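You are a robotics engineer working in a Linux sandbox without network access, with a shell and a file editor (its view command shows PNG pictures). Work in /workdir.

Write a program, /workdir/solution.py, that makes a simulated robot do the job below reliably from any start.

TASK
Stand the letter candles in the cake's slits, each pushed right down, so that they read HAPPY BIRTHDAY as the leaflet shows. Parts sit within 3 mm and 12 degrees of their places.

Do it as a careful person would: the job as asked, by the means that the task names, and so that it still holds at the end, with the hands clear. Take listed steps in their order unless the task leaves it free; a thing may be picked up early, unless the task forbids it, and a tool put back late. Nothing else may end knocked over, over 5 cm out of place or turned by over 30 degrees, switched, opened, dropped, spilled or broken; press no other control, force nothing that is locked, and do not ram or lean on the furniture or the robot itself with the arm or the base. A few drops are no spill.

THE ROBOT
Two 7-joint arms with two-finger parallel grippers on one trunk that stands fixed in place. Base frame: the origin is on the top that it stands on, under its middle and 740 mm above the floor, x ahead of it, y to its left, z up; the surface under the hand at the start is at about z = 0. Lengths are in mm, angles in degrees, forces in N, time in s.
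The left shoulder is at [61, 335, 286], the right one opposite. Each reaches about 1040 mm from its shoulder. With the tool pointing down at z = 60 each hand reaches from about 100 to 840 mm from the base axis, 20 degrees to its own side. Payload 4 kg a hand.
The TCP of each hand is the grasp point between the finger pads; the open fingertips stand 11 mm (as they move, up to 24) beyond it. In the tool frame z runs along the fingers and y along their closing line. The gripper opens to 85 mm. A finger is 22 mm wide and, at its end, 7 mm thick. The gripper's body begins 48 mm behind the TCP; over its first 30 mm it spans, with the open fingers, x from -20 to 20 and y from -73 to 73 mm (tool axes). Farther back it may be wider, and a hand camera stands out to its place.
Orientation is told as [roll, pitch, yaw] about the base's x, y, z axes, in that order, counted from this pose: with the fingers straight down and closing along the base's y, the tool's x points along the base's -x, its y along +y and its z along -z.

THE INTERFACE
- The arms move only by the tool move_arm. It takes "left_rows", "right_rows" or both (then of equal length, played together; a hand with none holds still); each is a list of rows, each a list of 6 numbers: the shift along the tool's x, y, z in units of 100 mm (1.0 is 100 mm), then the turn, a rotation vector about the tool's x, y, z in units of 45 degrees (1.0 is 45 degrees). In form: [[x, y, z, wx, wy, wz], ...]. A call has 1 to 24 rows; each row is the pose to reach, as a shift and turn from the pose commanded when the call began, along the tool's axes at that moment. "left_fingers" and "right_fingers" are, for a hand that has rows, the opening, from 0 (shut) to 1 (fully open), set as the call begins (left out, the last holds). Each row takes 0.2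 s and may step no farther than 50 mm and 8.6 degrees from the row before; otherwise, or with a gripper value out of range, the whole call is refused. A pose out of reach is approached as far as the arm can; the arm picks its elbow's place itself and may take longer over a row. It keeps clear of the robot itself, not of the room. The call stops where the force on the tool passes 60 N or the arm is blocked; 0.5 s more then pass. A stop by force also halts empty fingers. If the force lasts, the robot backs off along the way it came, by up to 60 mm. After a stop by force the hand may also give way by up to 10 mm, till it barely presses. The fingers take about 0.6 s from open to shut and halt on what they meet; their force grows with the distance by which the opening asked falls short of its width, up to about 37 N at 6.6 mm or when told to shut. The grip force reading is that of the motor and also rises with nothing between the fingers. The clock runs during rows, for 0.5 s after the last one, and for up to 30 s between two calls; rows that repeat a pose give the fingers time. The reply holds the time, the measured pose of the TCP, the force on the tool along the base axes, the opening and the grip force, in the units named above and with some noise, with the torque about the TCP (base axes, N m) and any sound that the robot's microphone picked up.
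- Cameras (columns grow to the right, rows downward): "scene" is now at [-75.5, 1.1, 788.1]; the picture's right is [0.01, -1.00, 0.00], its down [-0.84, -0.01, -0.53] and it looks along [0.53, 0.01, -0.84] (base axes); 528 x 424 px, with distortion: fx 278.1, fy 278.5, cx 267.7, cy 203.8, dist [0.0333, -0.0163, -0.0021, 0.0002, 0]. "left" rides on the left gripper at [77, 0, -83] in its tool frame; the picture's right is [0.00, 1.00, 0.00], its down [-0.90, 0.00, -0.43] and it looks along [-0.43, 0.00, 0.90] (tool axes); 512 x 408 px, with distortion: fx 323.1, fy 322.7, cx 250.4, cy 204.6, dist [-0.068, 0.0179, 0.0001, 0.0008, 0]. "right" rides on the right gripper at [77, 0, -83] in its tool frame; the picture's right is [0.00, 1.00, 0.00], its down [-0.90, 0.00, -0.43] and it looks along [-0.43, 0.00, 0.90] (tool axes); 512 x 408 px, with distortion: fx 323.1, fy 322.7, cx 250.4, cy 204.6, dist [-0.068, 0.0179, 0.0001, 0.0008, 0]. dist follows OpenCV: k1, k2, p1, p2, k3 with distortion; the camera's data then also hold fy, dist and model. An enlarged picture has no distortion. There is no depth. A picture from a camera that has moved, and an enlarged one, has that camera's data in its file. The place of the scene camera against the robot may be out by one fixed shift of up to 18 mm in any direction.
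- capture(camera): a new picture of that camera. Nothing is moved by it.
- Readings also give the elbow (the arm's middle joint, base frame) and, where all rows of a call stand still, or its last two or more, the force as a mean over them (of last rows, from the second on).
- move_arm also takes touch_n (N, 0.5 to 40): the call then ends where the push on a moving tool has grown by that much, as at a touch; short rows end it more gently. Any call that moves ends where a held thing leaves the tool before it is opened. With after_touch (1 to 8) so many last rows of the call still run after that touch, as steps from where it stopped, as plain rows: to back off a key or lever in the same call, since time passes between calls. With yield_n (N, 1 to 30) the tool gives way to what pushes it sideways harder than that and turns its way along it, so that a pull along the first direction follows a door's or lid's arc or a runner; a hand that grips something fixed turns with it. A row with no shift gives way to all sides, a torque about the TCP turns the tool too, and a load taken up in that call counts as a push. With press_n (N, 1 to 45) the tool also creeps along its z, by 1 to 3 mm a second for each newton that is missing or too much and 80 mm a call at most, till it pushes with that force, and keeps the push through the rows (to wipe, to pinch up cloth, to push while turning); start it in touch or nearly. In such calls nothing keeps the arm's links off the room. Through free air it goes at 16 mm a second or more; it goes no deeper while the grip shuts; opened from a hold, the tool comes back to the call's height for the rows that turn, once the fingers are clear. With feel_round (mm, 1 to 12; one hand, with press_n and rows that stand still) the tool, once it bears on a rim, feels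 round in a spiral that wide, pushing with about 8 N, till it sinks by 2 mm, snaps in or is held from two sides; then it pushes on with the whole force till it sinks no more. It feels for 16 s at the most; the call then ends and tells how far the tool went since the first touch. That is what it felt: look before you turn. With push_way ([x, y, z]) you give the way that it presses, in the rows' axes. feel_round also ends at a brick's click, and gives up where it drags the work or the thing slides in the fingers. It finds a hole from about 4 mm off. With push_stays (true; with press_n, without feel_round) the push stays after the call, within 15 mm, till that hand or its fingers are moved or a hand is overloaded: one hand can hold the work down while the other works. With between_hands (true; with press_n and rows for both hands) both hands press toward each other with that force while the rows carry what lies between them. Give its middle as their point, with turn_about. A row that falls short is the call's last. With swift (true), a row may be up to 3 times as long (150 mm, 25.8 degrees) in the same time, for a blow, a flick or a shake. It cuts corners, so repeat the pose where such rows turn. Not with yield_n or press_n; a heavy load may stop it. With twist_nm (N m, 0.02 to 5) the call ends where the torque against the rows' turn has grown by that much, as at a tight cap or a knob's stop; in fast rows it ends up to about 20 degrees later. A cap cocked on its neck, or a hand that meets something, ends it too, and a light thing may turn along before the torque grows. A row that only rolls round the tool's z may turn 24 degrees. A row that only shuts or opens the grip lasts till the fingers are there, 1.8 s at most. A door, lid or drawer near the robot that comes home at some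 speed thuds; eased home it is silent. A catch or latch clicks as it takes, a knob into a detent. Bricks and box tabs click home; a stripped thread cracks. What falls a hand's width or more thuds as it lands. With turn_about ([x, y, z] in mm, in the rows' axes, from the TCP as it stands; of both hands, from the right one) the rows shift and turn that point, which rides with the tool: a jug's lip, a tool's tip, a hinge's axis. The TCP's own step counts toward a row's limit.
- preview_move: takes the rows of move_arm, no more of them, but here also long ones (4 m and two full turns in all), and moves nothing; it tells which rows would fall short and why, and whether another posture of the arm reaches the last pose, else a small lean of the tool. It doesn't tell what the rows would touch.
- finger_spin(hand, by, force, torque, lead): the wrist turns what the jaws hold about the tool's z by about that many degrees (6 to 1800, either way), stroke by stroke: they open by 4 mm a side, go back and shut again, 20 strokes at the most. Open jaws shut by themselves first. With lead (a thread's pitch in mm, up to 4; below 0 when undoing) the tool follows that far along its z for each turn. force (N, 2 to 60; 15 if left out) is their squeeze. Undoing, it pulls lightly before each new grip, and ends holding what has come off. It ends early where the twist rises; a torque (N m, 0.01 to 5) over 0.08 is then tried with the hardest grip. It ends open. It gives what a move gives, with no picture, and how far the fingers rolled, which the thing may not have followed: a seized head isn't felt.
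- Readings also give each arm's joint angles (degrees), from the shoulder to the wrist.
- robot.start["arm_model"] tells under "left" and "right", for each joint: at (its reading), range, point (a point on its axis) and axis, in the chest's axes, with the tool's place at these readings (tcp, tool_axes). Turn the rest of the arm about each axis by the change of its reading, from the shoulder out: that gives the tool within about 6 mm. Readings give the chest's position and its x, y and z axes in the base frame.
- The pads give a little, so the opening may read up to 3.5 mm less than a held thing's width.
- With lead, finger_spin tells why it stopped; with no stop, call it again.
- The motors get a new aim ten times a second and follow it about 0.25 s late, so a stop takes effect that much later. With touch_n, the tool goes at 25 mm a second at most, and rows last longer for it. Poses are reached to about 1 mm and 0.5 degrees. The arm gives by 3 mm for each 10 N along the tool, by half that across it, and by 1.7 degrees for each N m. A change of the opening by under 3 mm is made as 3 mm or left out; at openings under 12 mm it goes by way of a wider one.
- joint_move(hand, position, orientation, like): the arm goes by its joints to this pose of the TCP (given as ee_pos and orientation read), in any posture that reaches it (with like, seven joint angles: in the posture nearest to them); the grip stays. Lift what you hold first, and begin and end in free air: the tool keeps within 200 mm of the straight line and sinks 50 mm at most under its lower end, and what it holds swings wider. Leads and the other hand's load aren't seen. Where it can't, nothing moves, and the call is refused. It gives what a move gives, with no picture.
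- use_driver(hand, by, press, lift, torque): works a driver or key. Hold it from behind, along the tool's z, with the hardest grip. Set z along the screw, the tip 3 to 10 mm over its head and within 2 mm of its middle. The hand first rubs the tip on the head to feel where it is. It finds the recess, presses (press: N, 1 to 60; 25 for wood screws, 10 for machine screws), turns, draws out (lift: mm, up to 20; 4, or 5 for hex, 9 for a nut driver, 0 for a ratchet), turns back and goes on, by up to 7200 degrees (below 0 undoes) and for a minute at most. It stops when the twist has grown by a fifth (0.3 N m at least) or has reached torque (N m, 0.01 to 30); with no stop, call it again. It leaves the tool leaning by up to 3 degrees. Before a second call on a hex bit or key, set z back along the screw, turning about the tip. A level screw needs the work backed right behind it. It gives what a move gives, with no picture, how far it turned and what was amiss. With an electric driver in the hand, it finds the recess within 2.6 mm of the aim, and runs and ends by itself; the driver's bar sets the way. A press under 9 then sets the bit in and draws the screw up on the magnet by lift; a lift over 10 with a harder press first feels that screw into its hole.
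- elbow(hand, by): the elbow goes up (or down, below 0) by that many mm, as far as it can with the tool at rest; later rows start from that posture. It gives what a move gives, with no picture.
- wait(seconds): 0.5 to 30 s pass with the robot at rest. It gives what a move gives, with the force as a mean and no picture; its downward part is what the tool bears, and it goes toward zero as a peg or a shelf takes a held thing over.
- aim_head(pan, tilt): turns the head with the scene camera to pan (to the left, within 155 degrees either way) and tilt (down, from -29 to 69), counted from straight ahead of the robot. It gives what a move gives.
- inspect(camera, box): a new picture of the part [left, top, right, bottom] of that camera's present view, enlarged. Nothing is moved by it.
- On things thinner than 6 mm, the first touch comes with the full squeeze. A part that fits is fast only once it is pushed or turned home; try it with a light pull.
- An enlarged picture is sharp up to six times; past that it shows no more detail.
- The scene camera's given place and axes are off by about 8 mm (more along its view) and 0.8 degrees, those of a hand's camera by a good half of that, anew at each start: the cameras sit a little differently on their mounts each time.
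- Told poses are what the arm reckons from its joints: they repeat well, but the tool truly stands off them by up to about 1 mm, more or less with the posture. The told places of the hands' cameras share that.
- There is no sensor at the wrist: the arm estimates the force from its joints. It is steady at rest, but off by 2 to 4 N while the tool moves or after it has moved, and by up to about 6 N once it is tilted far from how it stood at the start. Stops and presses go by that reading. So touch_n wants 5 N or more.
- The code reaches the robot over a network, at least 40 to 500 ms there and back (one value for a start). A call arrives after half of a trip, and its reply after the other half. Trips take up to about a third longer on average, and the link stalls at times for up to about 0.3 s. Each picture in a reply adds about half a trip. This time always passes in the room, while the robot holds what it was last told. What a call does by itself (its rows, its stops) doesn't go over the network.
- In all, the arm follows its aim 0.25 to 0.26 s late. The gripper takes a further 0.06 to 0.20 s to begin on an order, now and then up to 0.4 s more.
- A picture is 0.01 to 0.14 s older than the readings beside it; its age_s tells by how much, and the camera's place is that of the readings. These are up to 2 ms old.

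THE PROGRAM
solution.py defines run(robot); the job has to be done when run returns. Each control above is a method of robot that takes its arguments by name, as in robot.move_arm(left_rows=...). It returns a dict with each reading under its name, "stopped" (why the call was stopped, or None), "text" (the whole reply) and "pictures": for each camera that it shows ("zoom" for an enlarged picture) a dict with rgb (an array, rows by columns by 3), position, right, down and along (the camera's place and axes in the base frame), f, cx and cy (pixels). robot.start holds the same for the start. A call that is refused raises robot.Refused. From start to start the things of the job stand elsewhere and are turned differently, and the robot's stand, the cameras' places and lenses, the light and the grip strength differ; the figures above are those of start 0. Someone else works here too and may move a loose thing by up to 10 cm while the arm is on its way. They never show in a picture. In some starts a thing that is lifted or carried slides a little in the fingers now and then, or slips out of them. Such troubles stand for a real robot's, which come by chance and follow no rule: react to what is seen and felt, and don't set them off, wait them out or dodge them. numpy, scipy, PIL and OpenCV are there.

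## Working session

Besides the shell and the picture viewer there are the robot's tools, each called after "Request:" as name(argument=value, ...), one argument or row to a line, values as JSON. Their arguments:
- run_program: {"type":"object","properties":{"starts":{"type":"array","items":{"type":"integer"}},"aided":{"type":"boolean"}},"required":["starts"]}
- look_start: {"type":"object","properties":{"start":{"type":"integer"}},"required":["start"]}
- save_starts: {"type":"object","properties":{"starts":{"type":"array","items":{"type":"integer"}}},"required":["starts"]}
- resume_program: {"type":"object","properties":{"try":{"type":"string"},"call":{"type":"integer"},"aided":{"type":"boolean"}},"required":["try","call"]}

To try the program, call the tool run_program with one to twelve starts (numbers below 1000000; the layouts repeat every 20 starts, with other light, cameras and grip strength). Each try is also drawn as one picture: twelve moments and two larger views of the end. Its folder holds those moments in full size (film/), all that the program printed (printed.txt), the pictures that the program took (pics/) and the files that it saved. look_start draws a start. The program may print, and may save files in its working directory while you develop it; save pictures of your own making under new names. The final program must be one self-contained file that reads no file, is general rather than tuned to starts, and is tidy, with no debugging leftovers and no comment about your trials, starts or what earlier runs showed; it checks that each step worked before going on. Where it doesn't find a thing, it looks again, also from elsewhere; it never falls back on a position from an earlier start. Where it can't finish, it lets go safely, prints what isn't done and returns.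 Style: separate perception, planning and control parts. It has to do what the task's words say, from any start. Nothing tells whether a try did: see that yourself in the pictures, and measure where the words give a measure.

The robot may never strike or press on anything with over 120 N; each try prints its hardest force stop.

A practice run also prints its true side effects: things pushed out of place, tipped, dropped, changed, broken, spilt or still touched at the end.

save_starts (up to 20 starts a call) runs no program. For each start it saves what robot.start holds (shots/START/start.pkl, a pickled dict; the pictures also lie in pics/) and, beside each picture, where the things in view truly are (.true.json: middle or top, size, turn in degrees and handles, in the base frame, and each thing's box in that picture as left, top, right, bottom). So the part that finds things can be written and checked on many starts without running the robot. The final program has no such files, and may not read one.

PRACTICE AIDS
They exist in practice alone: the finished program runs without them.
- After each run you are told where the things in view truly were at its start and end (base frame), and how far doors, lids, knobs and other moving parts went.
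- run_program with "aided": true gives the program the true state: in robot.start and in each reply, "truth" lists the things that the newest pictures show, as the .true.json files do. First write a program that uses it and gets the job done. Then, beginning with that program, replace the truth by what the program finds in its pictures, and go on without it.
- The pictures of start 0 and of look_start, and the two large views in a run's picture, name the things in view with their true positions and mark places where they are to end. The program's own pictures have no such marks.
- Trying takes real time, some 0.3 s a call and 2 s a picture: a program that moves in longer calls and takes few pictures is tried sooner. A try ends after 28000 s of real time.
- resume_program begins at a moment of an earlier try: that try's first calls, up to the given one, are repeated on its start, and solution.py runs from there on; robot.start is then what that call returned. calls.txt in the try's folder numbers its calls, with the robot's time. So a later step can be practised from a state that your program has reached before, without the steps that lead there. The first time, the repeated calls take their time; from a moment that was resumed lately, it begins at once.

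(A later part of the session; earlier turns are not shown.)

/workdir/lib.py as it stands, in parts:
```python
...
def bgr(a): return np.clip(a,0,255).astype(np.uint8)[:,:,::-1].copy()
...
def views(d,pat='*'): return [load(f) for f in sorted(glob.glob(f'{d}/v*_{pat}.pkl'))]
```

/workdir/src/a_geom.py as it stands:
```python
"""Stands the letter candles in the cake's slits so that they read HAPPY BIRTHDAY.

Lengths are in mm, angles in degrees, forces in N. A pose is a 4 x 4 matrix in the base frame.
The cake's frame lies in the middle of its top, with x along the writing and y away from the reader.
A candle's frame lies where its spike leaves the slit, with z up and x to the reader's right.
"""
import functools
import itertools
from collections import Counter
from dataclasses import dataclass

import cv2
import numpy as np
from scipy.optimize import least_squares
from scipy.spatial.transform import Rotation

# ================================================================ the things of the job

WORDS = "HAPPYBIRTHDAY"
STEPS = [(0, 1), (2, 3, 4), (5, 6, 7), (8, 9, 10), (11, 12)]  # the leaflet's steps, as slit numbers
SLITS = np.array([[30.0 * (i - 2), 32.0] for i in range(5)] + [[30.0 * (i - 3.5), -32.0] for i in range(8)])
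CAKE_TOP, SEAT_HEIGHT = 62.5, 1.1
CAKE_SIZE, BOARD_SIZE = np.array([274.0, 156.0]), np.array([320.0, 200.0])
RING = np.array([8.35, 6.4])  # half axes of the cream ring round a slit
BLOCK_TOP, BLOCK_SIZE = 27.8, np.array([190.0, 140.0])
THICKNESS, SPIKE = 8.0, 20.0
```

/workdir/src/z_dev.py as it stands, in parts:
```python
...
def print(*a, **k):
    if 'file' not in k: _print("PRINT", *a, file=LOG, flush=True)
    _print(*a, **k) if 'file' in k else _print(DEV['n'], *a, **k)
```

View /workdir/runs/013_start201/film.png

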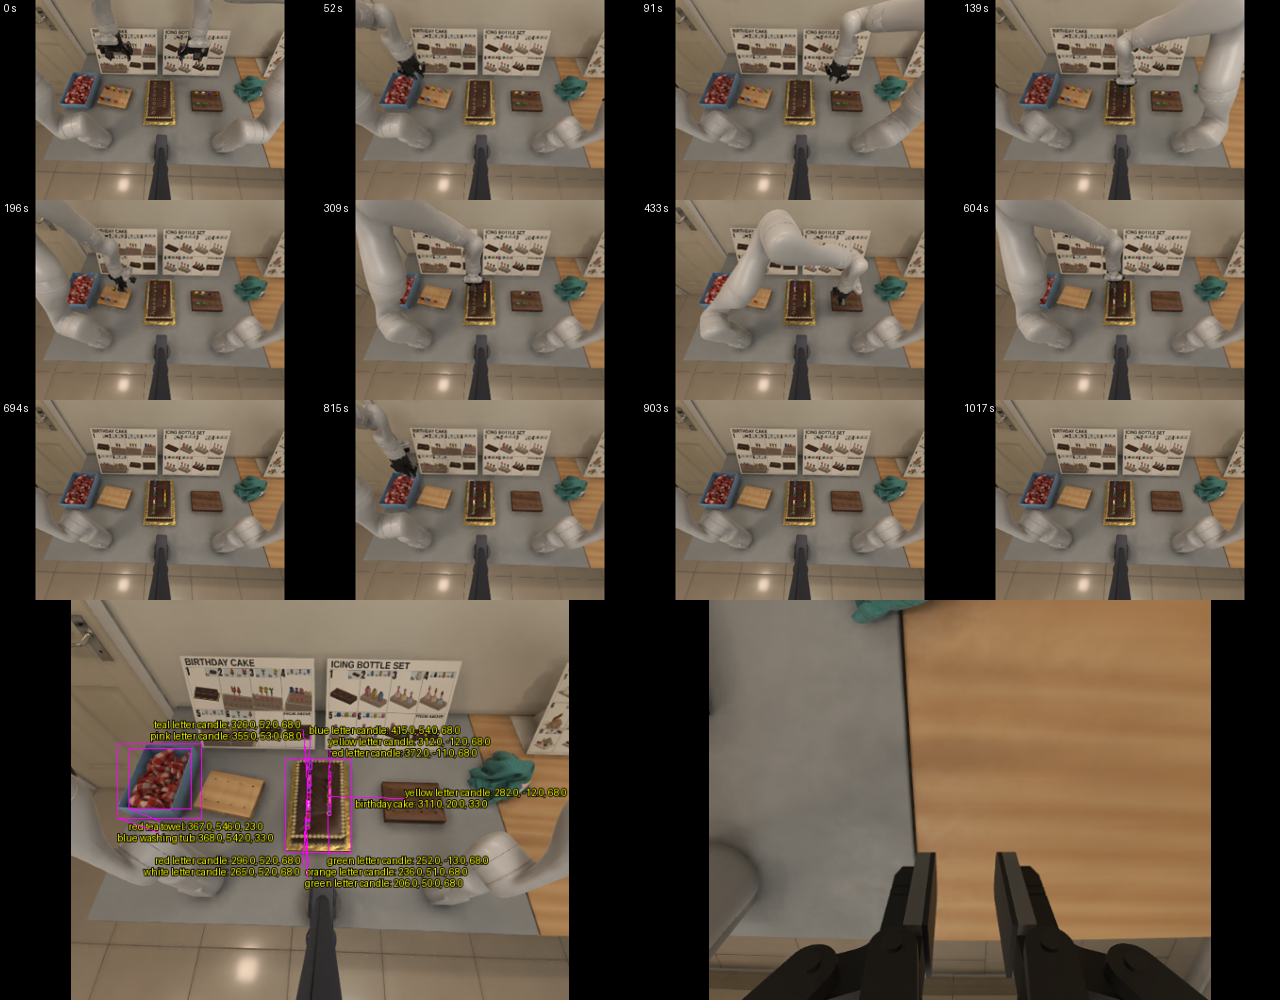

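```bash
cd /workdir && awk '/^30[0-9] /{f=1} f' runs/013_start201/log.txt | head -170 | cut -c1-230
```

```text
300 move_arm left t=532.0 [208.4, 49.6, 132.8] [0.1, 5.4, 0.8] J[56, 19, -2, 122, -6, 42, 126] F[1.5, 0.3, 1.6] g=22.3 
   @301 fit_in_slit Y q=0.92 h=0.0
   @301 plan_move ===== 11 A left side 1 lean -15
302 move_arm left t=533.6 [208.6, 49.6, 180.4] [0.0, 5.3, 0.8] J[55, 13, -2, 118, -5, 52, 125] F[1.0, 0.0, 0.3] g=22.3 
303 joint_move left t=537.9 [294.6, 335.8, 180.0] [-0.1, 14.9, 80.0] J[-14, 6, 5, 130, -17, 53, 131] F[1.1, 0.1, 1.7] g=22.3 
   @304 fit_standing A q=0.95 (287.9,301.4,27.8 y-100.5) moved [-0.2 -0.8 -0.5]
305 move_arm left t=540.0 [288.3, 304.3, 98.7] [0.2, 14.9, 79.5] J[-16, 18, -5, 139, -24, 31, 134] F[0.2, 0.7, -0.1] g=26.4 
   @306 fit_standing A q=0.95 (287.5,301.5,27.8 y-100.0) moved [-0.  -0.5  0.5]
307 move_arm left t=542.9 [287.5, 304.7, 61.3] [0.3, 15.0, 79.9] J[-20, 26, -9, 142, -29, 21, 139] F[1.1, 0.6, 0.7] g=26.4 
308 move_arm left t=544.3 [287.7, 304.7, 61.4] [0.2, 15.0, 79.9] J[-20, 26, -9, 142, -29, 21, 139] F[1.3, 0.4, 0.2] g=7.9 
309 move_arm left t=545.7 [288.1, 305.0, 75.3] [0.3, 15.0, 79.9] J[-18, 23, -7, 141, -27, 25, 137] F[0.2, 0.1, 0.3] g=7.9 
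311 move_arm left t=548.0 [287.3, 305.1, 179.9] [0.3, 15.0, 79.9] J[-16, 4, -4, 132, -17, 51, 124] F[0.5, 2.3, 1.0] g=7.9 
312 joint_move left t=551.5 [263.6, 49.7, 180.0] [0.0, 14.9, 0.9] J[41, 22, -5, 108, -10, 62, 139] F[2.1, 0.6, -0.5] g=7.9 
   @313 refine_cake (313.1,19.0,62.5 y-179.1) moved [0.4 0.  0. ] [ 0  2 16 15 15  2  5  4  5  0  4 24 10]
314 move_arm left t=553.5 [240.1, 49.6, 132.2] [0.0, 14.9, 1.0] J[44, 25, -4, 114, -12, 52, 140] F[1.8, 0.2, -0.2] g=7.9 
   @315 refine_cake (312.9,19.0,62.5 y-179.1) moved [ 0.2 -0.  -0. ] [ 0  0  0 14 18  0  0  0 13  3  0 13 10]
   @316 measure_slide A [ 0.  0. -0.] 
317 move_arm left t=555.9 [240.3, 50.2, 123.5] [0.0, 14.9, 1.0] J[44, 26, -4, 115, -12, 50, 140] F[1.7, -0.4, 1.0] g=7.9 
318 move_arm left t=561.1 [241.0, 50.0, 95.3] [0.0, 14.9, 1.0] J[43, 29, -5, 116, -12, 45, 141] F[2.3, -0.8, 3.1] g=7.9 
   lowered to [-0.5 -0.1 -1.9 -0.   0.1  0.1] fingers 0.08 -0.15
319 move_arm left t=563.0 [240.7, 50.2, 95.8] [0.0, 14.9, 1.0] J[43, 29, -5, 116, -12, 45, 141] F[1.4, -0.8, 0.6] g=22.3 
320 move_arm left t=564.4 [240.5, 49.9, 134.0] [0.0, 14.9, 1.0] J[43, 25, -5, 114, -11, 52, 139] F[2.2, 0.2, 0.3] g=22.3 
   @321 fit_in_slit A q=0.94 h=2.0
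322 move_arm left t=565.9 [240.7, 50.1, 180.4] [0.0, 14.8, 1.0] J[44, 20, -4, 111, -11, 60, 138] F[1.3, -0.1, -0.1] g=22.3 
323 joint_move left t=569.2 [349.9, 342.1, 203.3] [4.5, 5.9, 90.5] J[-6, 9, 2, 118, -7, 58, 102] F[0.1, 0.0, 0.7] g=22.3 
324 joint_move left t=572.6 [224.8, 625.6, 230.0] [0.1, 0.1, -179.9] J[-60, 9, 1, 112, 0, 59, 61] F[0.8, 0.2, 1.6] g=22.3 
   @326 find_cake (314.2,20.0,62.7 y-178.8) [15 10  8 10 17  8  9  9 11 11 13 12 16]
   @326 find_cake (312.9,22.4,62.5 y1.4) [2 0 0 1 0 0 2 1 1 1 1 1 0]
   @326 read_slit 0 H q=0.82 h=1.0
   @326 read_slit 1 A q=0.64 h=-0.0
   @326 read_slit 2 P q=0.87 h=0.7
   @326 read_slit 3 P q=0.86 h=0.7
   @326 read_slit 4 Y q=0.90 h=-0.5
   @326 read_slit 5 B q=0.80 h=1.0
   @326 read_slit 6 I q=0.76 h=4.7
   @326 read_slit 7 R q=0.69 h=0.5
   @326 read_slit 8 T q=0.82 h=-0.3
   @326 read_slit 9 H q=0.75 h=1.0
   @326 read_slit 10 D q=0.94 h=-0.0
   @326 read_slit 11 A q=0.77 h=0.7
   @326 read_slit 12 Y q=0.91 h=0.0
   @326 plan_move ===== 6 I left side 1 lean 5
327 joint_move left t=577.9 [360.2, 398.1, 207.2] [-1.5, -2.3, 90.7] J[-12, 6, -1, 120, 3, 52, 99] F[1.0, -0.1, 0.1] g=22.3 
328 joint_move left t=580.2 [360.2, 241.3, 196.3] [-0.8, -3.7, 46.0] J[17, 8, -2, 121, 4, 49, 112] F[0.5, 0.6, 0.6] g=22.3 
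329 joint_move left t=582.4 [380.2, 53.1, 179.8] [0.4, -4.9, 1.0] J[44, 22, 1, 106, 4, 50, 133] F[1.6, -0.3, 1.9] g=22.3 
   @330 fit_standing I q=0.90 (386.5,52.6,68.3 y-179.3) moved [ 2.1  1.  -0.5]
331 move_arm left t=584.3 [385.6, 52.2, 139.3] [0.1, -5.0, 0.6] J[43, 26, 0, 108, 5, 43, 133] F[0.5, 0.2, 1.3] g=26.4 
   @332 fit_standing I q=0.84 (385.4,52.6,68.3 y-179.8) moved [ 1.1 -0.  -0.5]
333 move_arm left t=587.1 [384.6, 52.7, 100.8] [-0.3, -4.9, 0.1] J[42, 29, 0, 111, 6, 36, 133] F[0.4, 0.6, 2.0] g=26.4 
334 move_arm left t=588.4 [384.6, 52.8, 100.8] [-0.3, -4.9, 0.1] J[42, 29, 0, 111, 6, 36, 133] F[0.3, 0.5, 2.2] g=7.9 
335 move_arm left t=589.8 [384.4, 52.4, 115.3] [-0.3, -4.9, 0.1] J[42, 28, -1, 110, 6, 38, 133] F[1.2, -0.1, 0.9] g=7.9 
337 move_arm left t=592.0 [384.8, 52.5, 180.1] [-0.3, -4.9, 0.1] J[43, 22, 0, 105, 4, 49, 135] F[1.3, -1.1, 1.0] g=7.9 
338 joint_move left t=593.1 [380.9, 52.9, 179.9] [0.0, -4.9, 1.2] J[44, 21, 0, 106, 4, 50, 133] F[1.6, -0.7, 1.0] g=7.9 
   @339 refine_cake (313.5,19.0,62.5 y-179.1) moved [ 0.8  1.  -0.3] [ 7  7 11  2  0 17 18  9  6 12  0  0  0]
340 move_arm left t=595.1 [387.0, 52.0, 131.4] [-0.1, -5.0, 0.8] J[43, 26, 0, 109, 5, 41, 133] F[0.4, 0.4, 0.9] g=7.9 
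   @341 refine_cake (313.5,19.5,62.5 y-179.1) moved [-0.  -0.5 -0. ] [ 7  6 12  0  0  0 14  9  6  9  0  0  0]
   @342 measure_slide I [-0.3 -0.   0.3] 
343 move_arm left t=597.5 [386.7, 53.0, 121.6] [-0.1, -5.0, 0.8] J[42, 27, 0, 110, 5, 40, 133] F[0.4, -0.2, 0.7] g=7.9 
344 move_arm left t=599.3 [386.9, 52.7, 119.2] [-0.1, -4.9, 0.8] J[42, 28, 0, 110, 5, 39, 133] F[0.3, 0.3, 0.5] g=7.9 stopped in row 5 (left hand): the force on the tool changed by as much as was asked; the commanded pose now li
345 move_arm left t=600.7 [387.3, 51.4, 122.2] [-0.1, -5.0, 0.8] J[42, 27, 0, 109, 5, 40, 132] F[0.3, 0.1, 0.7] g=7.9 
346 move_arm left t=602.6 [386.7, 51.3, 119.0] [-0.1, -5.0, 0.8] J[42, 28, 0, 109, 6, 39, 132] F[0.2, -1.2, 1.2] g=7.9 stopped in row 5 (left hand): the force on the tool changed by as much as was asked; the commanded pose now li
347 move_arm left t=604.0 [386.8, 53.4, 121.5] [0.4, -4.9, 1.3] J[43, 28, 0, 109, 6, 40, 132] F[0.9, -0.3, 0.7] g=7.9 
348 move_arm left t=605.9 [386.5, 53.2, 119.0] [0.5, -4.9, 1.3] J[43, 28, 0, 109, 6, 40, 132] F[0.1, 1.0, 1.5] g=7.9 stopped in row 5 (left hand): the force on the tool changed by as much as was asked; the commanded pose now li
349 move_arm left t=607.3 [384.6, 53.4, 121.9] [0.0, -4.9, 0.8] J[42, 27, -1, 110, 6, 40, 132] F[0.6, -0.5, 1.5] g=7.9 
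350 move_arm left t=611.5 [384.2, 52.7, 100.5] [0.0, -4.9, 0.8] J[42, 30, -1, 111, 6, 36, 131] F[-0.9, -0.4, 1.9] g=7.9 stopped in row 17 (left hand): the force on the tool changed by as much as was asked; the commanded pose now l
351 move_arm left t=613.2 [384.9, 52.5, 97.4] [-0.3, -4.8, 0.8] J[42, 30, -1, 111, 6, 35, 132] F[-2.3, 2.1, 17.4] g=7.9 
   lowered to [ 2.3  0.3  1.3  0.3 -0.1 -0.1] fingers 0.08 0.25
PRINT dev: insertion took 10 calls [2.3 0.3 1.3]
352 move_arm left t=614.4 [384.5, 52.5, 94.4] [-0.3, -4.8, 0.8] J[42, 30, -1, 111, 6, 35, 132] F[0.6, -0.4, 2.5] g=22.3 
353 move_arm left t=615.8 [385.1, 53.0, 133.1] [-0.3, -4.9, 0.8] J[41, 26, -2, 109, 6, 41, 132] F[1.1, 0.2, 1.4] g=22.3 
   @354 fit_in_slit I q=0.81 h=0.7
355 move_arm left t=617.5 [384.8, 52.6, 180.4] [-0.4, -4.9, 0.8] J[40, 22, -3, 105, 6, 50, 133] F[0.2, 0.8, 1.4] g=22.3 
356 joint_move left t=619.5 [365.5, 243.7, 197.3] [-1.3, -3.8, 45.8] J[18, 8, 0, 121, 4, 48, 114] F[0.4, -0.1, 0.7] g=22.3 
357 joint_move left t=621.8 [365.7, 400.8, 206.5] [-1.6, -2.0, 90.6] J[-11, 7, 1, 120, 2, 51, 100] F[1.5, -0.4, 1.0] g=22.3 
358 joint_move left t=625.0 [224.7, 624.9, 230.3] [0.2, 0.1, 179.9] J[-59, 9, 3, 112, -1, 59, 62] F[1.2, 0.2, 0.8] g=22.3 
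   @360 find_cake (314.5,20.0,62.6 y-178.9) [15 10  9 10 17  8  9  9 12 10 14 12 16]
   @360 find_cake (313.3,14.4,63.2 y0.2) [3 2 0 1 1 0 0 0 1 2 1 0 0]
   @360 read_slit 0 H q=0.80 h=-0.0
   @360 read_slit 1 A q=0.65 h=-0.3
   @360 read_slit 2 P q=0.87 h=-0.2
   @360 read_slit 3 P q=0.84 h=0.2
   @360 read_slit 4 Y q=0.91 h=0.0
   @360 read_slit 5 B q=0.78 h=0.2
   @360 read_slit 6 I q=0.75 h=5.7
   @360 read_slit 7 R q=0.70 h=12.0
   @360 read_slit 8 T q=0.85 h=-0.0
   @360 read_slit 9 H q=0.73 h=0.5
   @360 read_slit 10 D q=0.94 h=-0.0
   @360 read_slit 11 A q=0.75 h=0.2
   @360 read_slit 12 Y q=0.91 h=-0.2
   @360 plan_move ===== 7 R left side 1 lean 5
361 joint_move left t=630.4 [350.0, 388.5, 206.3] [-1.2, -2.1, 90.7] J[-15, 5, -5, 122, 3, 51, 97] F[1.2, -0.2, 2.0] g=22.3 
362 joint_move left t=632.8 [350.0, 233.1, 196.4] [-0.9, -3.8, 45.7] J[22, 7, 1, 122, 4, 49, 110] F[0.7, 0.9, 0.6] g=22.3 
363 joint_move left t=634.8 [351.3, 52.5, 180.0] [0.0, -4.8, 1.2] J[46, 19, 0, 109, 5, 48, 130] F[2.0, -0.4, 1.3] g=22.3 
   @364 fit_standing R q=0.77 (346.8,52.0,75.6 y-177.4) moved [12.1  0.6  1.5]
365 move_arm left t=636.9 [345.8, 51.6, 146.4] [0.0, -4.8, 2.6] J[47, 22, 0, 113, 5, 42, 127] F[2.3, -1.1, 1.4] g=26.4 
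   @366 fit_standing R q=0.70 (359.5,52.5,75.6 y-178.4) moved [-12.7   0.1  -1. ]
367 move_arm left t=639.8 [359.1, 52.7, 108.0] [0.0, -4.9, 1.6] J[45, 27, 0, 114, 6, 36, 128] F[0.8, 0.6, 1.9] g=26.4 
368 move_arm left t=641.3 [359.1, 52.5, 108.4] [0.0, -4.9, 1.6] J[45, 27, 0, 114, 6, 36, 128] F[0.9, 0.3, 2.1] g=7.9 
369 move_arm left t=642.7 [358.8, 52.6, 122.0] [0.0, -4.9, 1.6] J[45, 26, -1, 113, 6, 38, 128] F[1.4, -0.6, -0.6] g=7.9 
371 move_arm left t=644.8 [358.1, 52.1, 180.5] [0.0, -4.9, 1.6] J[44, 20, -2, 108, 6, 49, 129] F[1.2, -0.8, 0.5] g=7.9 
372 joint_move left t=645.8 [351.4, 52.4, 180.1] [0.0, -4.9, 1.1] J[46, 19, 0, 109, 5, 48, 130] F[0.5, 0.0, 1.1] g=7.9 
   @373 refine_cake (313.8,18.9,62.5 y-179.1) moved [ 0.8  1.1 -0.2] [ 7  7 13 11  7  0  3 18 15 10  3  0  0]
374 move_arm left t=647.9 [357.9, 52.0, 130.9] [0.0, -4.9, 1.1] J[45, 24, 0, 112, 6, 40, 129] F[1.0, 0.0, 1.8] g=7.9 
   @375 refine_cake (313.7,19.2,62.5 y-179.1) moved [ 0.1 -0.2  0. ] [ 7  7 13 12  0  0  0  7 13 10  1  0  0]
   @376 measure_slide R [-0.1 -0.   0.1] 
377 move_arm left t=650.1 [357.5, 52.1, 123.4] [0.0, -5.1, 1.1] J[46, 25, 0, 113, 6, 38, 128] F[1.2, 0.9, 2.7] g=7.9 
378 move_arm left t=653.3 [358.4, 52.0, 108.0] [0.0, -5.0, 1.1] J[45, 27, 0, 114, 6, 36, 128] F[1.2, -0.1, 2.0] g=7.9 stopped in row 12 (left hand): the force on the tool changed by as much as was asked; the commanded pose now l
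379 move_arm left t=655.0 [358.2, 51.8, 106.9] [0.0, -5.0, 0.6] J[45, 27, 0, 114, 7, 36, 128] F[1.3, -0.4, 2.5] g=7.9 stopped in row 5 (left hand): the force on the tool changed by as much as was asked; the commanded pose now li
   lowered to [-0.5  0.1 10.5  0.   0.1 -0.3] fingers 0.05 -0.25
PRINT dev: insertion took 4 calls [-0.5  0.1 10.5]
380 move_arm left t=656.2 [357.7, 51.9, 106.9] [0.0, -4.9, 0.6] J[45, 27, 0, 114, 7, 36, 128] F[0.0, -0.6, 1.5] g=21.6 
381 move_arm left t=657.6 [357.9, 52.0, 144.8] [0.0, -5.0, 0.6] J[44, 23, -2, 112, 6, 42, 129] F[0.4, -0.9, 0.7] g=21.6 
   @382 fit_in_slit R q=0.80 h=-0.8
   @382 plan_move ===== 6 I left side 1 lean 5
383 move_arm left t=659.3 [357.8, 51.7, 180.2] [-0.1, -5.0, 0.6] J[44, 20, -2, 108, 6, 49, 130] F[0.4, 0.4, 0.0] g=21.6 
384 joint_move left t=660.5 [381.6, 53.1, 179.9] [0.0, -4.9, 1.1] J[43, 22, 0, 106, 4, 50, 133] F[0.2, -0.2, 1.0] g=21.6 
   @385 fit_standing I q=0.88 (385.3,52.4,69.3 y-178.9) moved [3.6 1.  0. ]
386 move_arm left t=662.4 [384.2, 52.3, 139.9] [0.0, -5.0, 1.0] J[43, 25, 0, 108, 5, 43, 132] F[0.2, -0.1, 0.9] g=26.4 
   @387 fit_standing I q=0.82 (387.7,52.3,69.3 y179.2) moved [-2.4  0.2 -2. ]
388 move_arm left t=665.2 [386.3, 52.3, 102.3] [0.2, -4.8, -1.0] J[42, 30, -1, 110, 6, 37, 133] F[0.3, -0.8, 0.8] g=26.4 
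389 move_arm left t=666.8 [386.3, 52.2, 102.2] [0.1, -4.8, -1.0] J[42, 30, -1, 110, 6, 36, 133] F[0.6, -0.2, 0.2] g=7.9 
390 move_arm left t=668.2 [386.4, 52.3, 116.1] [0.1, -4.8, -1.0] J[43, 28, 0, 110, 5, 39, 135] F[0.9, 0.6, 0.3] g=7.9 
392 move_arm left t=670.4 [385.7, 52.6, 180.1] [0.1, -4.8, -1.0] J[42, 22, -1, 105, 5, 50, 135] F[1.0, 0.3, 1.8] g=7.9 
393 joint_move left t=671.5 [380.3, 51.7, 179.7] [0.1, -4.8, 0.8] J[43, 22, -1, 105, 5, 50, 133] F[0.3, -0.4, 1.3] g=7.9 
   @394 refine_cake (313.1,19.2,62.5 y-179.1) moved [ 0.7 -0.3  0. ] [ 6  7 11  2  0 17 18  7  8 10  0  0  0]
395 move_arm left t=673.5 [385.8, 52.4, 131.7] [0.1, -4.8, 0.7] J[43, 26, 1, 109, 5, 42, 133] F[1.2, 1.1, 1.3] g=7.9 
   @396 refine_cake (313.2,19.2,62.5 y-179.1) moved [-0.2  0.  -0.1] [ 7  7 12  0  0  0 15  9  8  8  0  0  0]
   @397 measure_slide I [-0.3 -0.   0.3] 
398 move_arm left t=675.8 [385.6, 52.5, 122.0] [0.1, -4.8, 0.7] J[43, 27, 1, 109, 5, 40, 133] F[0.7, 0.1, 2.6] g=7.9 
399 move_arm left t=680.2 [387.2, 51.6, 98.0] [0.1, -4.8, 0.8] J[43, 30, 0, 111, 5, 36, 132] F[0.8, 2.6, 5.5] g=7.9 
400 move_arm left t=681.6 [386.4, 52.2, 95.5] [-0.1, -5.2, 1.2] J[43, 30, 1, 111, 6, 35, 132] F[-0.2, 1.3, 15.4] g=7.9 
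   lowered to [-0.2  0.2 -0.9  0.1  0.4  0.3] fingers 0.05 -0.1
PRINT dev: insertion took 4 calls [-0.2  0.2 -0.9]
401 move_arm left t=683.2 [386.0, 52.5, 94.5] [-0.1, -5.0, 1.1] J[43, 30, 0, 111, 5, 35, 132] F[0.9, -0.2, 0.9] g=22.3 
402 move_arm left t=684.5 [385.1, 52.8, 129.8] [-0.2, -5.0, 1.2] J[42, 26, 0, 109, 5, 41, 132] F[0.1, 0.2, 0.4] g=22.3 
PRINT Looking again: the left arm fell short.
403 move_arm left t=685.8 [385.3, 53.1, 180.1] [-0.2, -5.0, 1.2] J[42, 22, -2, 105, 5, 50, 133] F[0.8, 0.1, -0.1] g=22.3 
404 joint_move left t=687.9 [366.4, 242.8, 197.0] [-1.3, -3.5, 46.1] J[18, 8, 0, 121, 4, 49, 114] F[1.4, -0.7, 1.6] g=22.3 
405 joint_move left t=690.2 [366.4, 400.5, 207.2] [-1.7, -2.0, 91.0] J[-10, 7, 2, 120, 2, 51, 100] F[0.9, -0.3, 0.5] g=22.3 
406 joint_move left t=693.4 [224.8, 625.3, 230.0] [0.1, 0.2, -179.9] J[-61, 9, 1, 112, 0, 59, 62] F[1.5, -0.4, 1.0] g=22.3 
   @408 find_cake (313.2,19.6,62.7 y-178.9) [13  9  8  9 16  8  9  8 12 10 14 11 17]
   @408 find_cake (311.4,25.9,69.9 y0.3) [3 0 3 3 1 0 2 0 0 2 0 0 0]
   @408 read_slit 0 H q=0.81 h=1.0
   @408 read_slit 1 A q=0.64 h=0.2
   @408 read_slit 2 P q=0.86 h=1.0
   @408 read_slit 3 P q=0.85 h=0.7
   @408 read_slit 4 Y q=0.89 h=0.5
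   @408 read_slit 5 B q=0.80 h=1.5
   @408 read_slit 6 I q=0.69 h=4.7
   @408 read_slit 7 R q=0.70 h=1.0
   @408 read_slit 8 T q=0.79 h=0.5
   @408 read_slit 9 H q=0.72 h=1.0
   @408 read_slit 10 D q=0.92 h=0.7
   @408 read_slit 11 A q=0.77 h=8.7
   @408 read_slit 12 Y q=0.87 h=2.2
   @408 plan_move ===== 6 I right side 1 lean 5
409 joint_move right t=699.0 [359.5, -371.0, 212.0] [1.5, -2.4, -89.5] J[-10, 5, -5, 120, 3, 53, 94] F[1.1, -1.0, 0.5] g=22.3 
410 joint_move right t=701.5 [359.2, -184.4, 205.0] [1.0, -3.5, -44.2] J[26, 10, -3, 117, 4, 52, 104] F[2.2, -2.3, 1.0] g=22.3 
411 joint_move right t=703.9 [379.0, 53.1, 179.6] [0.1, -5.2, 1.1] J[51, 30, -3, 91, 7, 56, 124] F[1.0, -1.6, 1.0] g=22.3 
   @412 fit_standing I q=0.87 (384.9,52.9,68.3 y-179.3) moved [ 2.8  0.1 -0.5]
413 move_arm right t=705.7 [383.8, 53.1, 139.2] [-0.2, -4.8, 0.6] J[50, 34, -3, 93, 7, 51, 124] F[0.7, -0.4, 1.0] g=26.4 
   @414 fit_standing I q=0.78 (384.1,53.3,68.3 y-178.4) moved [ 0.8 -0.4  1. ]
415 move_arm right t=708.6 [383.0, 53.2, 101.2] [-0.2, -4.9, 1.6] J[50, 37, -3, 95, 8, 45, 123] F[-0.3, -1.5, 1.3] g=26.4 
416 move_arm right t=710.0 [383.1, 53.2, 101.3] [-0.2, -4.9, 1.6] J[50, 37, -3, 95, 8, 45, 123] F[0.0, -1.7, 0.8] g=7.9 
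417 move_arm right t=711.4 [383.2, 52.7, 114.8] [-0.2, -4.9, 1.6] J[50, 36, -4, 95, 8, 47, 124] F[1.2, -1.6, 0.3] g=7.9 
419 move_arm right t=713.7 [383.1, 52.9, 180.0] [-0.2, -4.9, 1.6] J[50, 31, -4, 90, 7, 57, 125] F[1.3, -0.8, 0.2] g=7.9 
420 joint_move right t=714.9 [379.3, 53.0, 180.4] [-0.2, -4.9, 1.1] J[50, 30, -4, 90, 7, 57, 124] F[0.7, -0.8, 0.9] g=7.9 
   @421 refine_cake (313.0,19.6,62.5 y-178.9) moved [ 0.3  0.1 -0.1] [ 6  7 11  0  0 16 17  6  8 12  0  0  0]
422 move_arm right t=716.9 [386.6, 52.5, 131.3] [-0.2, -4.9, 1.1] J[49, 35, -4, 93, 8, 50, 124] F[1.4, -0.3, 1.4] g=7.9 
```

```bash
cd /workdir && for d in runs/012_* runs/013_*; do echo "== $d: slides: $(grep measure_slide $d/log.txt | sed 's/true.*//' | python -c "
import sys,re
v=[[float(x) for x in re.search(r'\[(.*?)\]',l).group(1).split()] for l in sys.stdin]
print([round((a*a+c*c)**.5,1) for a,b,c in v if (a*a+c*c)**.5>0.9])") heights: $(grep -E 'read_slit|fit_in_slit' $d/log.txt | awk '{h=$NF; sub("h=","",h); if (h>1.4||h<-1.4) printf "%s:%s%s=%s ", substr($2,1,4),$3,($2=="read_slit"?$4:""),h}')  maxF: $(grep -B1 'lowered to' $d/log.txt | grep move_arm | sed 's/.*F\[//; s/\].*//' | awk -F, '{printf "%.0f ", $3}')"; done
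```

```text
== runs/012_start108: slides: [] heights: fit_:A=-0.0 fit_:H=-0.0 fit_:Y=-0.5 fit_:P=-0.3 fit_:P=-0.0 fit_:R=-0.3 fit_:I=-0.5 fit_:B=2.0 fit_:T=2.2 fit_:A=-0.3 fit_:Y=3.0 read:0H=-0.0 read:4Y=-0.0 read:9H=-0.5 read:11A=-0.8   maxF: 8 3 8 9 5 8 10 12 4 4 6 12 2 
== runs/012_start109: slides: [] heights: fit_:P=-0.5 fit_:B=-1.0 fit_:T=-0.2 fit_:Y=2.5 read:0H=-0.5 read:12Y=-0.2   maxF: 8 7 6 7 5 8 8 8 3 7 6 3 8 
== runs/012_start110: slides: [] heights: fit_:A=-0.5 fit_:P=-0.2 fit_:R=-0.5 fit_:I=-0.2 fit_:T=1.5 fit_:H=-0.2 fit_:Y=1.5 read:0H=-0.5 read:11A=-0.2   maxF: 11 5 10 2 6 6 10 6 4 6 2 11 2 
== runs/012_start111: slides: [] heights: fit_:H=-0.2 fit_:P=-0.2 fit_:Y=-0.2 fit_:P=10.8 read:0H=-0.3 fit_:I=-0.0 fit_:H=-0.8 fit_:A=-0.8 read:0H=-0.3 read:7R=-0.2 read:9H=-0.3   maxF: 4 6 4 3 3 8 9 5 7 10 7 3 8 
== runs/012_start112: slides: [1.0] heights: fit_:A=-0.3 fit_:D=-0.0 fit_:H=-0.0 fit_:T=3.0 fit_:A=-0.0 read:0H=-0.3 read:1A=-0.0 read:9H=-0.0   maxF: 3 5 4 4 5 5 6 5 12 6 9 5 2 
== runs/012_start113: slides: [] heights: fit_:A=-0.8 fit_:P=-0.5 fit_:P=3.5 fit_:R=-0.5 fit_:B=2.5 fit_:T=1.5 fit_:H=-1.0 fit_:A=1.5 fit_:Y=1.7 read:0H=-0.8 read:1A=-0.0 read:6I=-0.0 read:9H=-0.5   maxF: 4 3 2 5 6 10 4 5 6 9 2 7 5 
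== runs/012_start114: slides: [] heights: fit_:A=-0.2 fit_:R=-0.2 fit_:B=-0.2 fit_:A=-0.2 read:0H=-0.3 read:5B=-0.0 read:6I=-0.8 read:10D=-0.0 read:11A=-0.0   maxF: 4 8 7 5 7 4 6 8 5 5 7 7 4 
== runs/012_start117: slides: [] heights: fit_:A=-0.2 fit_:Y=-0.3 fit_:B=-0.0 fit_:T=1.7 fit_:H=-0.0 fit_:Y=-0.3 read:4Y=-0.5 read:6I=-0.0 read:7R=-0.0 read:10D=-0.0 read:12Y=-0.5   maxF: 6 5 3 5 4 5 0 8 4 9 6 0 4 
== runs/013_start200: slides: [] heights: fit_:R=-0.0 fit_:B=-0.0 fit_:D=-0.3 fit_:H=-0.0 fit_:A=-0.0 read:0H=-0.5 read:1A=-0.0 read:2P=-0.0 read:9H=-0.0   maxF: 6 6 3 5 5 6 5 6 8 7 7 8 5 
== runs/013_start201: slides: [] heights: fit_:Y=-0.5 fit_:P=1.5 fit_:B=-0.2 fit_:H=1.5 fit_:T=-0.2 fit_:A=2.0 read:1A=-0.0 read:4Y=-0.5 read:6I=4.7 read:8T=-0.3 read:10D=-0.0 read:0H=-0.0 read:1A=-0.3 read:2P=-0.2 read:6I=5.7 read:7R=12.0 read:8T=-0.0 read:10D=-0.0 read:12Y=-0.2 fit_:R=-0.8 read:5B=1.5 read:6I=4.7 read:11A=8.7 read:12Y=2.2 fit_:I=1.7 read:0H=-0.3 read:1A=-0.5 read:4Y=-0.5 read:6I=5.2 read:7R=-0.0 read:9H=-0.5 read:11A=-0.0 fit_:I=3.7 read:1A=-0.0 read:6I=-0.3 read:12Y=3.0 fit_:Y=1.5 read:0H=-0.3 read:1A=-0.8 read:5B=-0.5 read:6I=-1.0 read:7R=-0.5 read:11A=9.0 read:12Y=2.0 fit_:A=-0.8 read:1A=-0.0 read:4Y=2.0 read:8T=-0.5 read:9H=-0.0 read:11A=7.7 read:12Y=2.7 fit_:Y=3.0 fit_:A=-0.8 read:0H=-0.3 read:1A=-0.8 read:4Y=-0.5 read:6I=5.0 read:8T=-0.3 read:10D=-0.2 read:12Y=2.0 read:1A=-0.0 read:5B=-0.2 read:6I=-0.5 read:11A=1.5 read:12Y=2.0   maxF: 8 7 8 5 8 7 5 4 3 8 8 4 3 17 2 15 10 4 4 1 3 11 1 7 
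== runs/013_start202: slides: [] heights: fit_:Y=-0.7 fit_:P=12.8 read:0H=-0.0 fit_:B=-0.8 fit_:T=-0.0 fit_:Y=-0.5 read:0H=-0.3 read:1A=-0.0 read:7R=-0.2 read:9H=-0.2   maxF: 2 4 4 1 10 7 8 8 9 11 5 5 11 
== runs/013_start203: slides: [1.2, 1.0] heights: fit_:A=-0.2 fit_:H=-0.2 fit_:P=2.8 fit_:P=-0.2 fit_:R=-0.2 fit_:B=4.5 fit_:D=2.0 fit_:T=2.5 fit_:H=2.8 fit_:Y=3.0 fit_:A=3.0 read:0H=-0.8 read:6I=-0.3   maxF: 6 6 -0 6 4 2 6 6 4 -1 0 -0 4 
== runs/013_start215: slides: [] heights: fit_:H=-0.5 fit_:I=1.5 fit_:B=3.0 fit_:D=-0.5 fit_:T=2.0 fit_:A=-0.2 fit_:Y=4.0 read:9H=-1.0 read:12Y=-0.2   maxF: 1 4 8 3 1 6 10 8 3 5 3 7 4 
== runs/013_start216: slides: [] heights: fit_:A=-0.0 fit_:P=-0.0 fit_:P=-0.3 fit_:R=-0.0 fit_:I=-0.0 fit_:B=2.2 fit_:T=-0.0 fit_:D=-0.0 fit_:H=2.0 fit_:Y=-0.5 read:0H=-0.5 read:1A=-0.0 read:7R=-0.0   maxF: 6 3 4 5 4 5 6 4 8 6 3 6 7 
== runs/013_start218: slides: [1.0] heights: fit_:H=-0.0 fit_:Y=-0.0 fit_:R=-0.0 fit_:H=-0.0 fit_:T=-0.0 read:0H=-0.3 read:4Y=-0.3 read:5B=-0.2 read:7R=2.0 read:8T=-0.0 read:9H=-0.0   maxF: 6 3 6 7 8 10 11 11 10 9 6 9 5 
== runs/013_start219: slides: [] heights: fit_:A=-0.5 fit_:P=-0.0 fit_:P=-0.2 fit_:D=2.5 fit_:T=4.3 fit_:Y=-0.5 read:0H=-0.5 read:6I=-0.3 read:8T=-0.5 read:9H=-0.8 read:12Y=-0.0   maxF: 10 6 7 11 7 3 12 6 6 2 12 21 5 
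```

```bash
cd /workdir && cat > t29.py <<'E'
from lib import *
vs=views('runs/013_start201','view_load')
ims=[cv2.resize(bgr(v.rgb),(300,300)) for v in vs[:12]]
vs=views('runs/013_start202','deliver')
z=[v for v in vs if v.meta['args']]
ims+=[cv2.resize(bgr(v.rgb),(300,300)) for v in z[:4]]
cv2.imwrite('my/m.png',np.vstack([np.hstack(ims[i:i+4]) for i in range(0,16,4)]))
E
python t29.py; cat mont.py | head -20
```

```text
import sys, cv2, numpy as np
def mont(ims, out, cols=3, labels=None):
    h=max(i.shape[0] for i in ims); w=max(i.shape[1] for i in ims)
    rows=(len(ims)+cols-1)//cols
    M=np.zeros((rows*h,cols*w,3),np.uint8)
    for k,i in enumerate(ims):
        y,x=k//cols*h,k%cols*w
        M[y:y+i.shape[0],x:x+i.shape[1]]=i
        if labels: cv2.putText(M,str(labels[k]),(x+3,y+14),0,0.5,(0,255,255),1)
    cv2.imwrite(out,M)
if __name__=='__main__':
    out=sys.argv[1]; cols=int(sys.argv[2])
    mont([cv2.imread(f) for f in sys.argv[3:]],out,cols,[f.split('/')[-1][:-4] for f in sys.argv[3:]])
```

```bash
cd /workdir && grep -n -B22 -A6 -E "F\[[^]]*, 2[01]\.[0-9]\]" runs/013_start219/log.txt | cut -c1-200; awk '/^42[3-9] /{f=1} f' runs/013_start201/log.txt | grep -E "F\[[^]]*, ([5-9]|[1-9][0-9])\.[0-9]\]|stopped|lowered" | cut -c1-170 | head -50
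```

```text
288-275 move_arm right t=465.5 [230.9, -116.1, 122.6] [0.0, 5.0, -90.6] J[46, 12, -1, 136, -6, 28, 48] F[-0.8, -0.9, 0.8] g=7.9 
289-276 move_arm right t=470.0 [231.5, -115.6, 96.3] [0.0, 5.0, -90.5] J[45, 17, -2, 138, -7, 22, 49] F[-1.5, -2.5, 11.5] g=7.9 
290-   lowered to [-0.   0.7 -0.  -0.   0.   0.2] fingers -0.3 -0.6
291-277 move_arm right t=471.7 [231.3, -115.8, 96.3] [0.0, 5.0, -90.6] J[46, 17, -2, 138, -7, 22, 48] F[-0.8, -1.4, 1.1] g=22.0 
292-278 move_arm right t=473.0 [231.3, -115.5, 132.7] [0.0, 5.0, -90.6] J[46, 10, -2, 135, -6, 31, 47] F[0.2, -0.7, 0.2] g=22.0 
293-   @279 fit_in_slit H q=0.87 h=0.5
294-   @279 plan_move ===== 11 A right side -1 lean 5
295-280 move_arm right t=474.5 [231.1, -115.8, 180.2] [0.1, 5.1, -90.6] J[46, 4, -2, 130, -5, 42, 45] F[-1.1, -1.0, -2.9] g=22.0 
296-281 joint_move right t=477.8 [192.3, 174.6, 180.0] [-0.3, -5.1, -95.9] J[74, 38, -2, 75, 2, 71, 8] F[1.0, -3.1, 0.9] g=22.0 
297-   @282 fit_standing A q=0.93 (191.2,162.9,27.8 y-96.5) moved [ 0.5 -0.2 -0.5]
298-283 move_arm right t=479.7 [191.8, 164.0, 98.1] [0.1, -5.0, -96.5] J[74, 43, -2, 84, 3, 58, 6] F[-1.8, -1.1, -1.1] g=26.0 
299-   @284 fit_standing A q=0.92 (190.9,162.6,27.8 y-97.0) moved [ 0.3 -0.3 -0.5]
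300-285 move_arm right t=482.3 [191.0, 163.7, 59.9] [0.1, -5.1, -96.9] J[74, 46, -2, 86, 3, 53, 6] F[-1.1, 0.5, 0.3] g=26.0 
301-286 move_arm right t=483.4 [191.2, 163.8, 60.3] [0.1, -5.0, -96.9] J[74, 46, -2, 86, 3, 53, 6] F[-0.9, 0.4, 0.6] g=7.9 
302-287 move_arm right t=484.7 [191.2, 163.7, 74.5] [0.1, -5.0, -96.9] J[74, 45, -2, 85, 3, 55, 6] F[-1.6, -1.6, -1.0] g=7.9 
303-289 move_arm right t=486.8 [190.8, 163.7, 180.4] [0.1, -5.0, -96.9] J[74, 37, -2, 78, 2, 70, 6] F[-1.0, -1.6, -1.1] g=7.9 
304-290 joint_move right t=489.9 [230.9, -165.8, 180.5] [0.1, -5.0, -91.0] J[47, 4, -1, 130, 4, 50, 38] F[0.0, -0.2, -0.5] g=7.9 
305-   @291 refine_cake (263.3,-99.4,62.5 y-90.6) moved [ 0.1 -0.1  0. ] [ 0  2 10 10 18  0  0  0  5 10  6 24 22]
306-292 move_arm right t=491.8 [230.5, -173.3, 131.3] [0.1, -5.0, -90.4] J[46, 10, 0, 136, 6, 38, 38] F[-1.1, -2.2, -0.2] g=7.9 
307-   @293 refine_cake (263.4,-99.6,62.5 y-90.6) moved [ 0.2  0.1 -0. ] [ 0  0 11 11 18  0  0  0  3  7  7 20  3]
308-   @294 measure_slide A [ 0. -0.  0.] 
309-295 move_arm right t=493.8 [231.0, -172.9, 122.3] [0.1, -5.0, -90.4] J[47, 12, 0, 136, 6, 36, 37] F[-1.1, -0.5, 0.1] g=7.9 
310:296 move_arm right t=498.4 [230.9, -173.0, 95.3] [0.1, -5.0, -90.4] J[47, 16, 0, 139, 7, 29, 36] F[-2.4, -1.7, 20.6] g=7.9 
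311-   lowered to [-0.   0.4 -0.8  0.1  0.   0.2] fingers -0.38 -0.4
312-297 move_arm right t=499.9 [230.8, -172.9, 95.0] [0.1, -5.1, -90.4] J[47, 17, 0, 139, 7, 28, 36] F[0.2, -2.2, 1.2] g=22.0 
313-298 move_arm right t=501.2 [230.6, -173.3, 132.5] [0.1, -5.0, -90.4] J[46, 10, -1, 136, 6, 38, 38] F[-1.2, -1.8, -0.9] g=22.0 
314-   @299 fit_in_slit A q=0.88 h=0.3
315-   @299 plan_move ===== 12 Y left side 1 lean -35
316-300 move_arm right t=502.5 [231.0, -173.2, 179.8] [0.2, -4.9, -90.4] J[45, 3, -2, 131, 5, 50, 40] F[-1.0, -1.3, -1.3] g=22.0 
426 move_arm right t=721.2 [386.0, 53.0, 119.0] [0.3, -4.7, 1.1] J[50, 36, -3, 94, 7, 47, 124] F[-0.4, -0.5, 1.6] g=7.9 stopped in row 5 (right hand): the force on the to
428 move_arm right t=724.4 [386.0, 52.2, 119.7] [-0.3, -5.2, 1.1] J[50, 36, -3, 94, 8, 48, 124] F[0.9, 0.2, 0.6] g=7.9 stopped in row 5 (right hand): the force on the too
430 move_arm right t=727.8 [386.1, 53.6, 119.2] [0.2, -4.7, 1.1] J[50, 36, -3, 94, 7, 48, 124] F[0.6, 0.0, 2.2] g=7.9 stopped in row 6 (right hand): the force on the tool
432 move_arm right t=733.7 [384.3, 53.4, 98.0] [-0.2, -4.9, 1.0] J[50, 38, -3, 95, 8, 45, 123] F[-2.5, -2.9, 9.7] g=7.9 
   lowered to [ 2.  -0.1  1.5  0.2 -0.  -0.1] fingers 0.32 0.7
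452 move_arm right t=759.5 [238.5, 51.4, 99.3] [0.1, -0.1, 1.4] J[64, 31, -1, 108, 1, 40, 116] F[0.4, 0.5, 7.3] g=7.9 
453 move_arm right t=761.4 [238.4, 50.8, 95.5] [0.2, -0.2, 0.9] J[64, 31, -1, 109, 1, 40, 115] F[0.3, -0.9, 3.6] g=7.9 stopped in row 4 (right hand): the force on the too
   lowered to [-0.2 -0.2  0.1 -0.2  0.1 -0.3] fingers 0.4 0.4
479 move_arm left t=803.3 [388.7, 52.7, 98.4] [0.2, 5.5, -179.5] J[43, 30, 1, 111, 6, 35, -48] F[0.4, 0.9, 16.0] g=7.9 
480 move_arm left t=804.7 [388.4, 53.2, 98.4] [0.0, 5.2, -179.3] J[43, 30, 1, 111, 6, 35, -48] F[1.6, -0.3, 3.8] g=7.9 stopped in row 3 (left hand): the force on the tool
   lowered to [-0.8 -0.2  2.2  0.   0.1 -0.1] fingers 0.05 0.05
506 move_arm left t=847.6 [204.2, 49.9, 98.2] [0.0, 0.0, 1.2] J[62, 22, -1, 128, 1, 31, 115] F[0.9, 0.3, 2.2] g=7.9 stopped in row 17 (left hand): the force on the tool c
507 move_arm left t=849.0 [204.5, 49.8, 98.1] [0.0, 0.0, 0.7] J[61, 22, -2, 128, 1, 31, 116] F[0.6, 0.2, 1.0] g=7.9 stopped in row 3 (left hand): the force on the tool ch
   lowered to [ 0.5 -0.1  3.   0.   0.  -0.3] fingers 0.05 -0.35
532 move_arm left t=889.5 [236.0, 50.3, 100.8] [-0.1, 0.1, 0.7] J[56, 22, -2, 125, 1, 33, 121] F[0.2, -1.2, 2.2] g=7.9 stopped in row 18 (left hand): the force on the too
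533 move_arm left t=891.2 [235.8, 51.2, 100.3] [-0.3, -0.1, 0.7] J[56, 22, -2, 125, 1, 32, 121] F[1.6, 0.8, 2.6] g=7.9 stopped in row 4 (left hand): the force on the tool
   lowered to [-0.3  0.   4.5  0.3  0.2 -0.1] fingers 0.02 0.0
558 move_arm left t=931.4 [203.8, 50.6, 97.8] [0.0, -0.2, 0.8] J[61, 21, -2, 128, 2, 31, 115] F[0.8, 1.0, 0.9] g=7.9 stopped in row 17 (left hand): the force on the tool 
559 move_arm left t=932.8 [204.2, 50.5, 95.8] [0.0, -0.1, 0.8] J[61, 22, -2, 128, 2, 30, 115] F[-2.5, 2.3, 10.8] g=7.9 
   lowered to [ 0.3 -0.2  0.6 -0.  -0.1 -0.1] fingers 0.02 0.0
579 move_arm left t=956.8 [236.2, 51.4, 104.3] [0.0, -0.6, 0.8] J[57, 22, -1, 125, 2, 33, 120] F[4.9, -1.0, -0.1] g=7.9 stopped in row 13 (left hand): the force on the to
580 move_arm left t=958.2 [236.2, 51.1, 103.4] [-0.1, -0.3, 0.9] J[57, 22, -1, 125, 1, 33, 120] F[4.5, 0.4, 1.2] g=7.9 stopped in row 3 (left hand): the force on the tool
   lowered to [-1.1  0.6  7.9  0.1  0.3  0.2] fingers 0.0 -0.25
606 move_arm left t=999.8 [388.1, 52.9, 100.6] [0.0, 5.2, -179.2] J[42, 30, -1, 111, 7, 36, -49] F[3.7, -0.2, 4.3] g=7.9 stopped in row 18 (left hand): the force on the t
607 move_arm left t=1001.5 [387.5, 53.1, 98.2] [0.1, 5.1, -179.1] J[42, 30, -1, 111, 6, 36, -49] F[4.5, -0.1, 6.7] g=7.9 
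   lowered to [-1.   0.2  1.7  0.1  0.2  0.1] fingers 0.02 0.05
```

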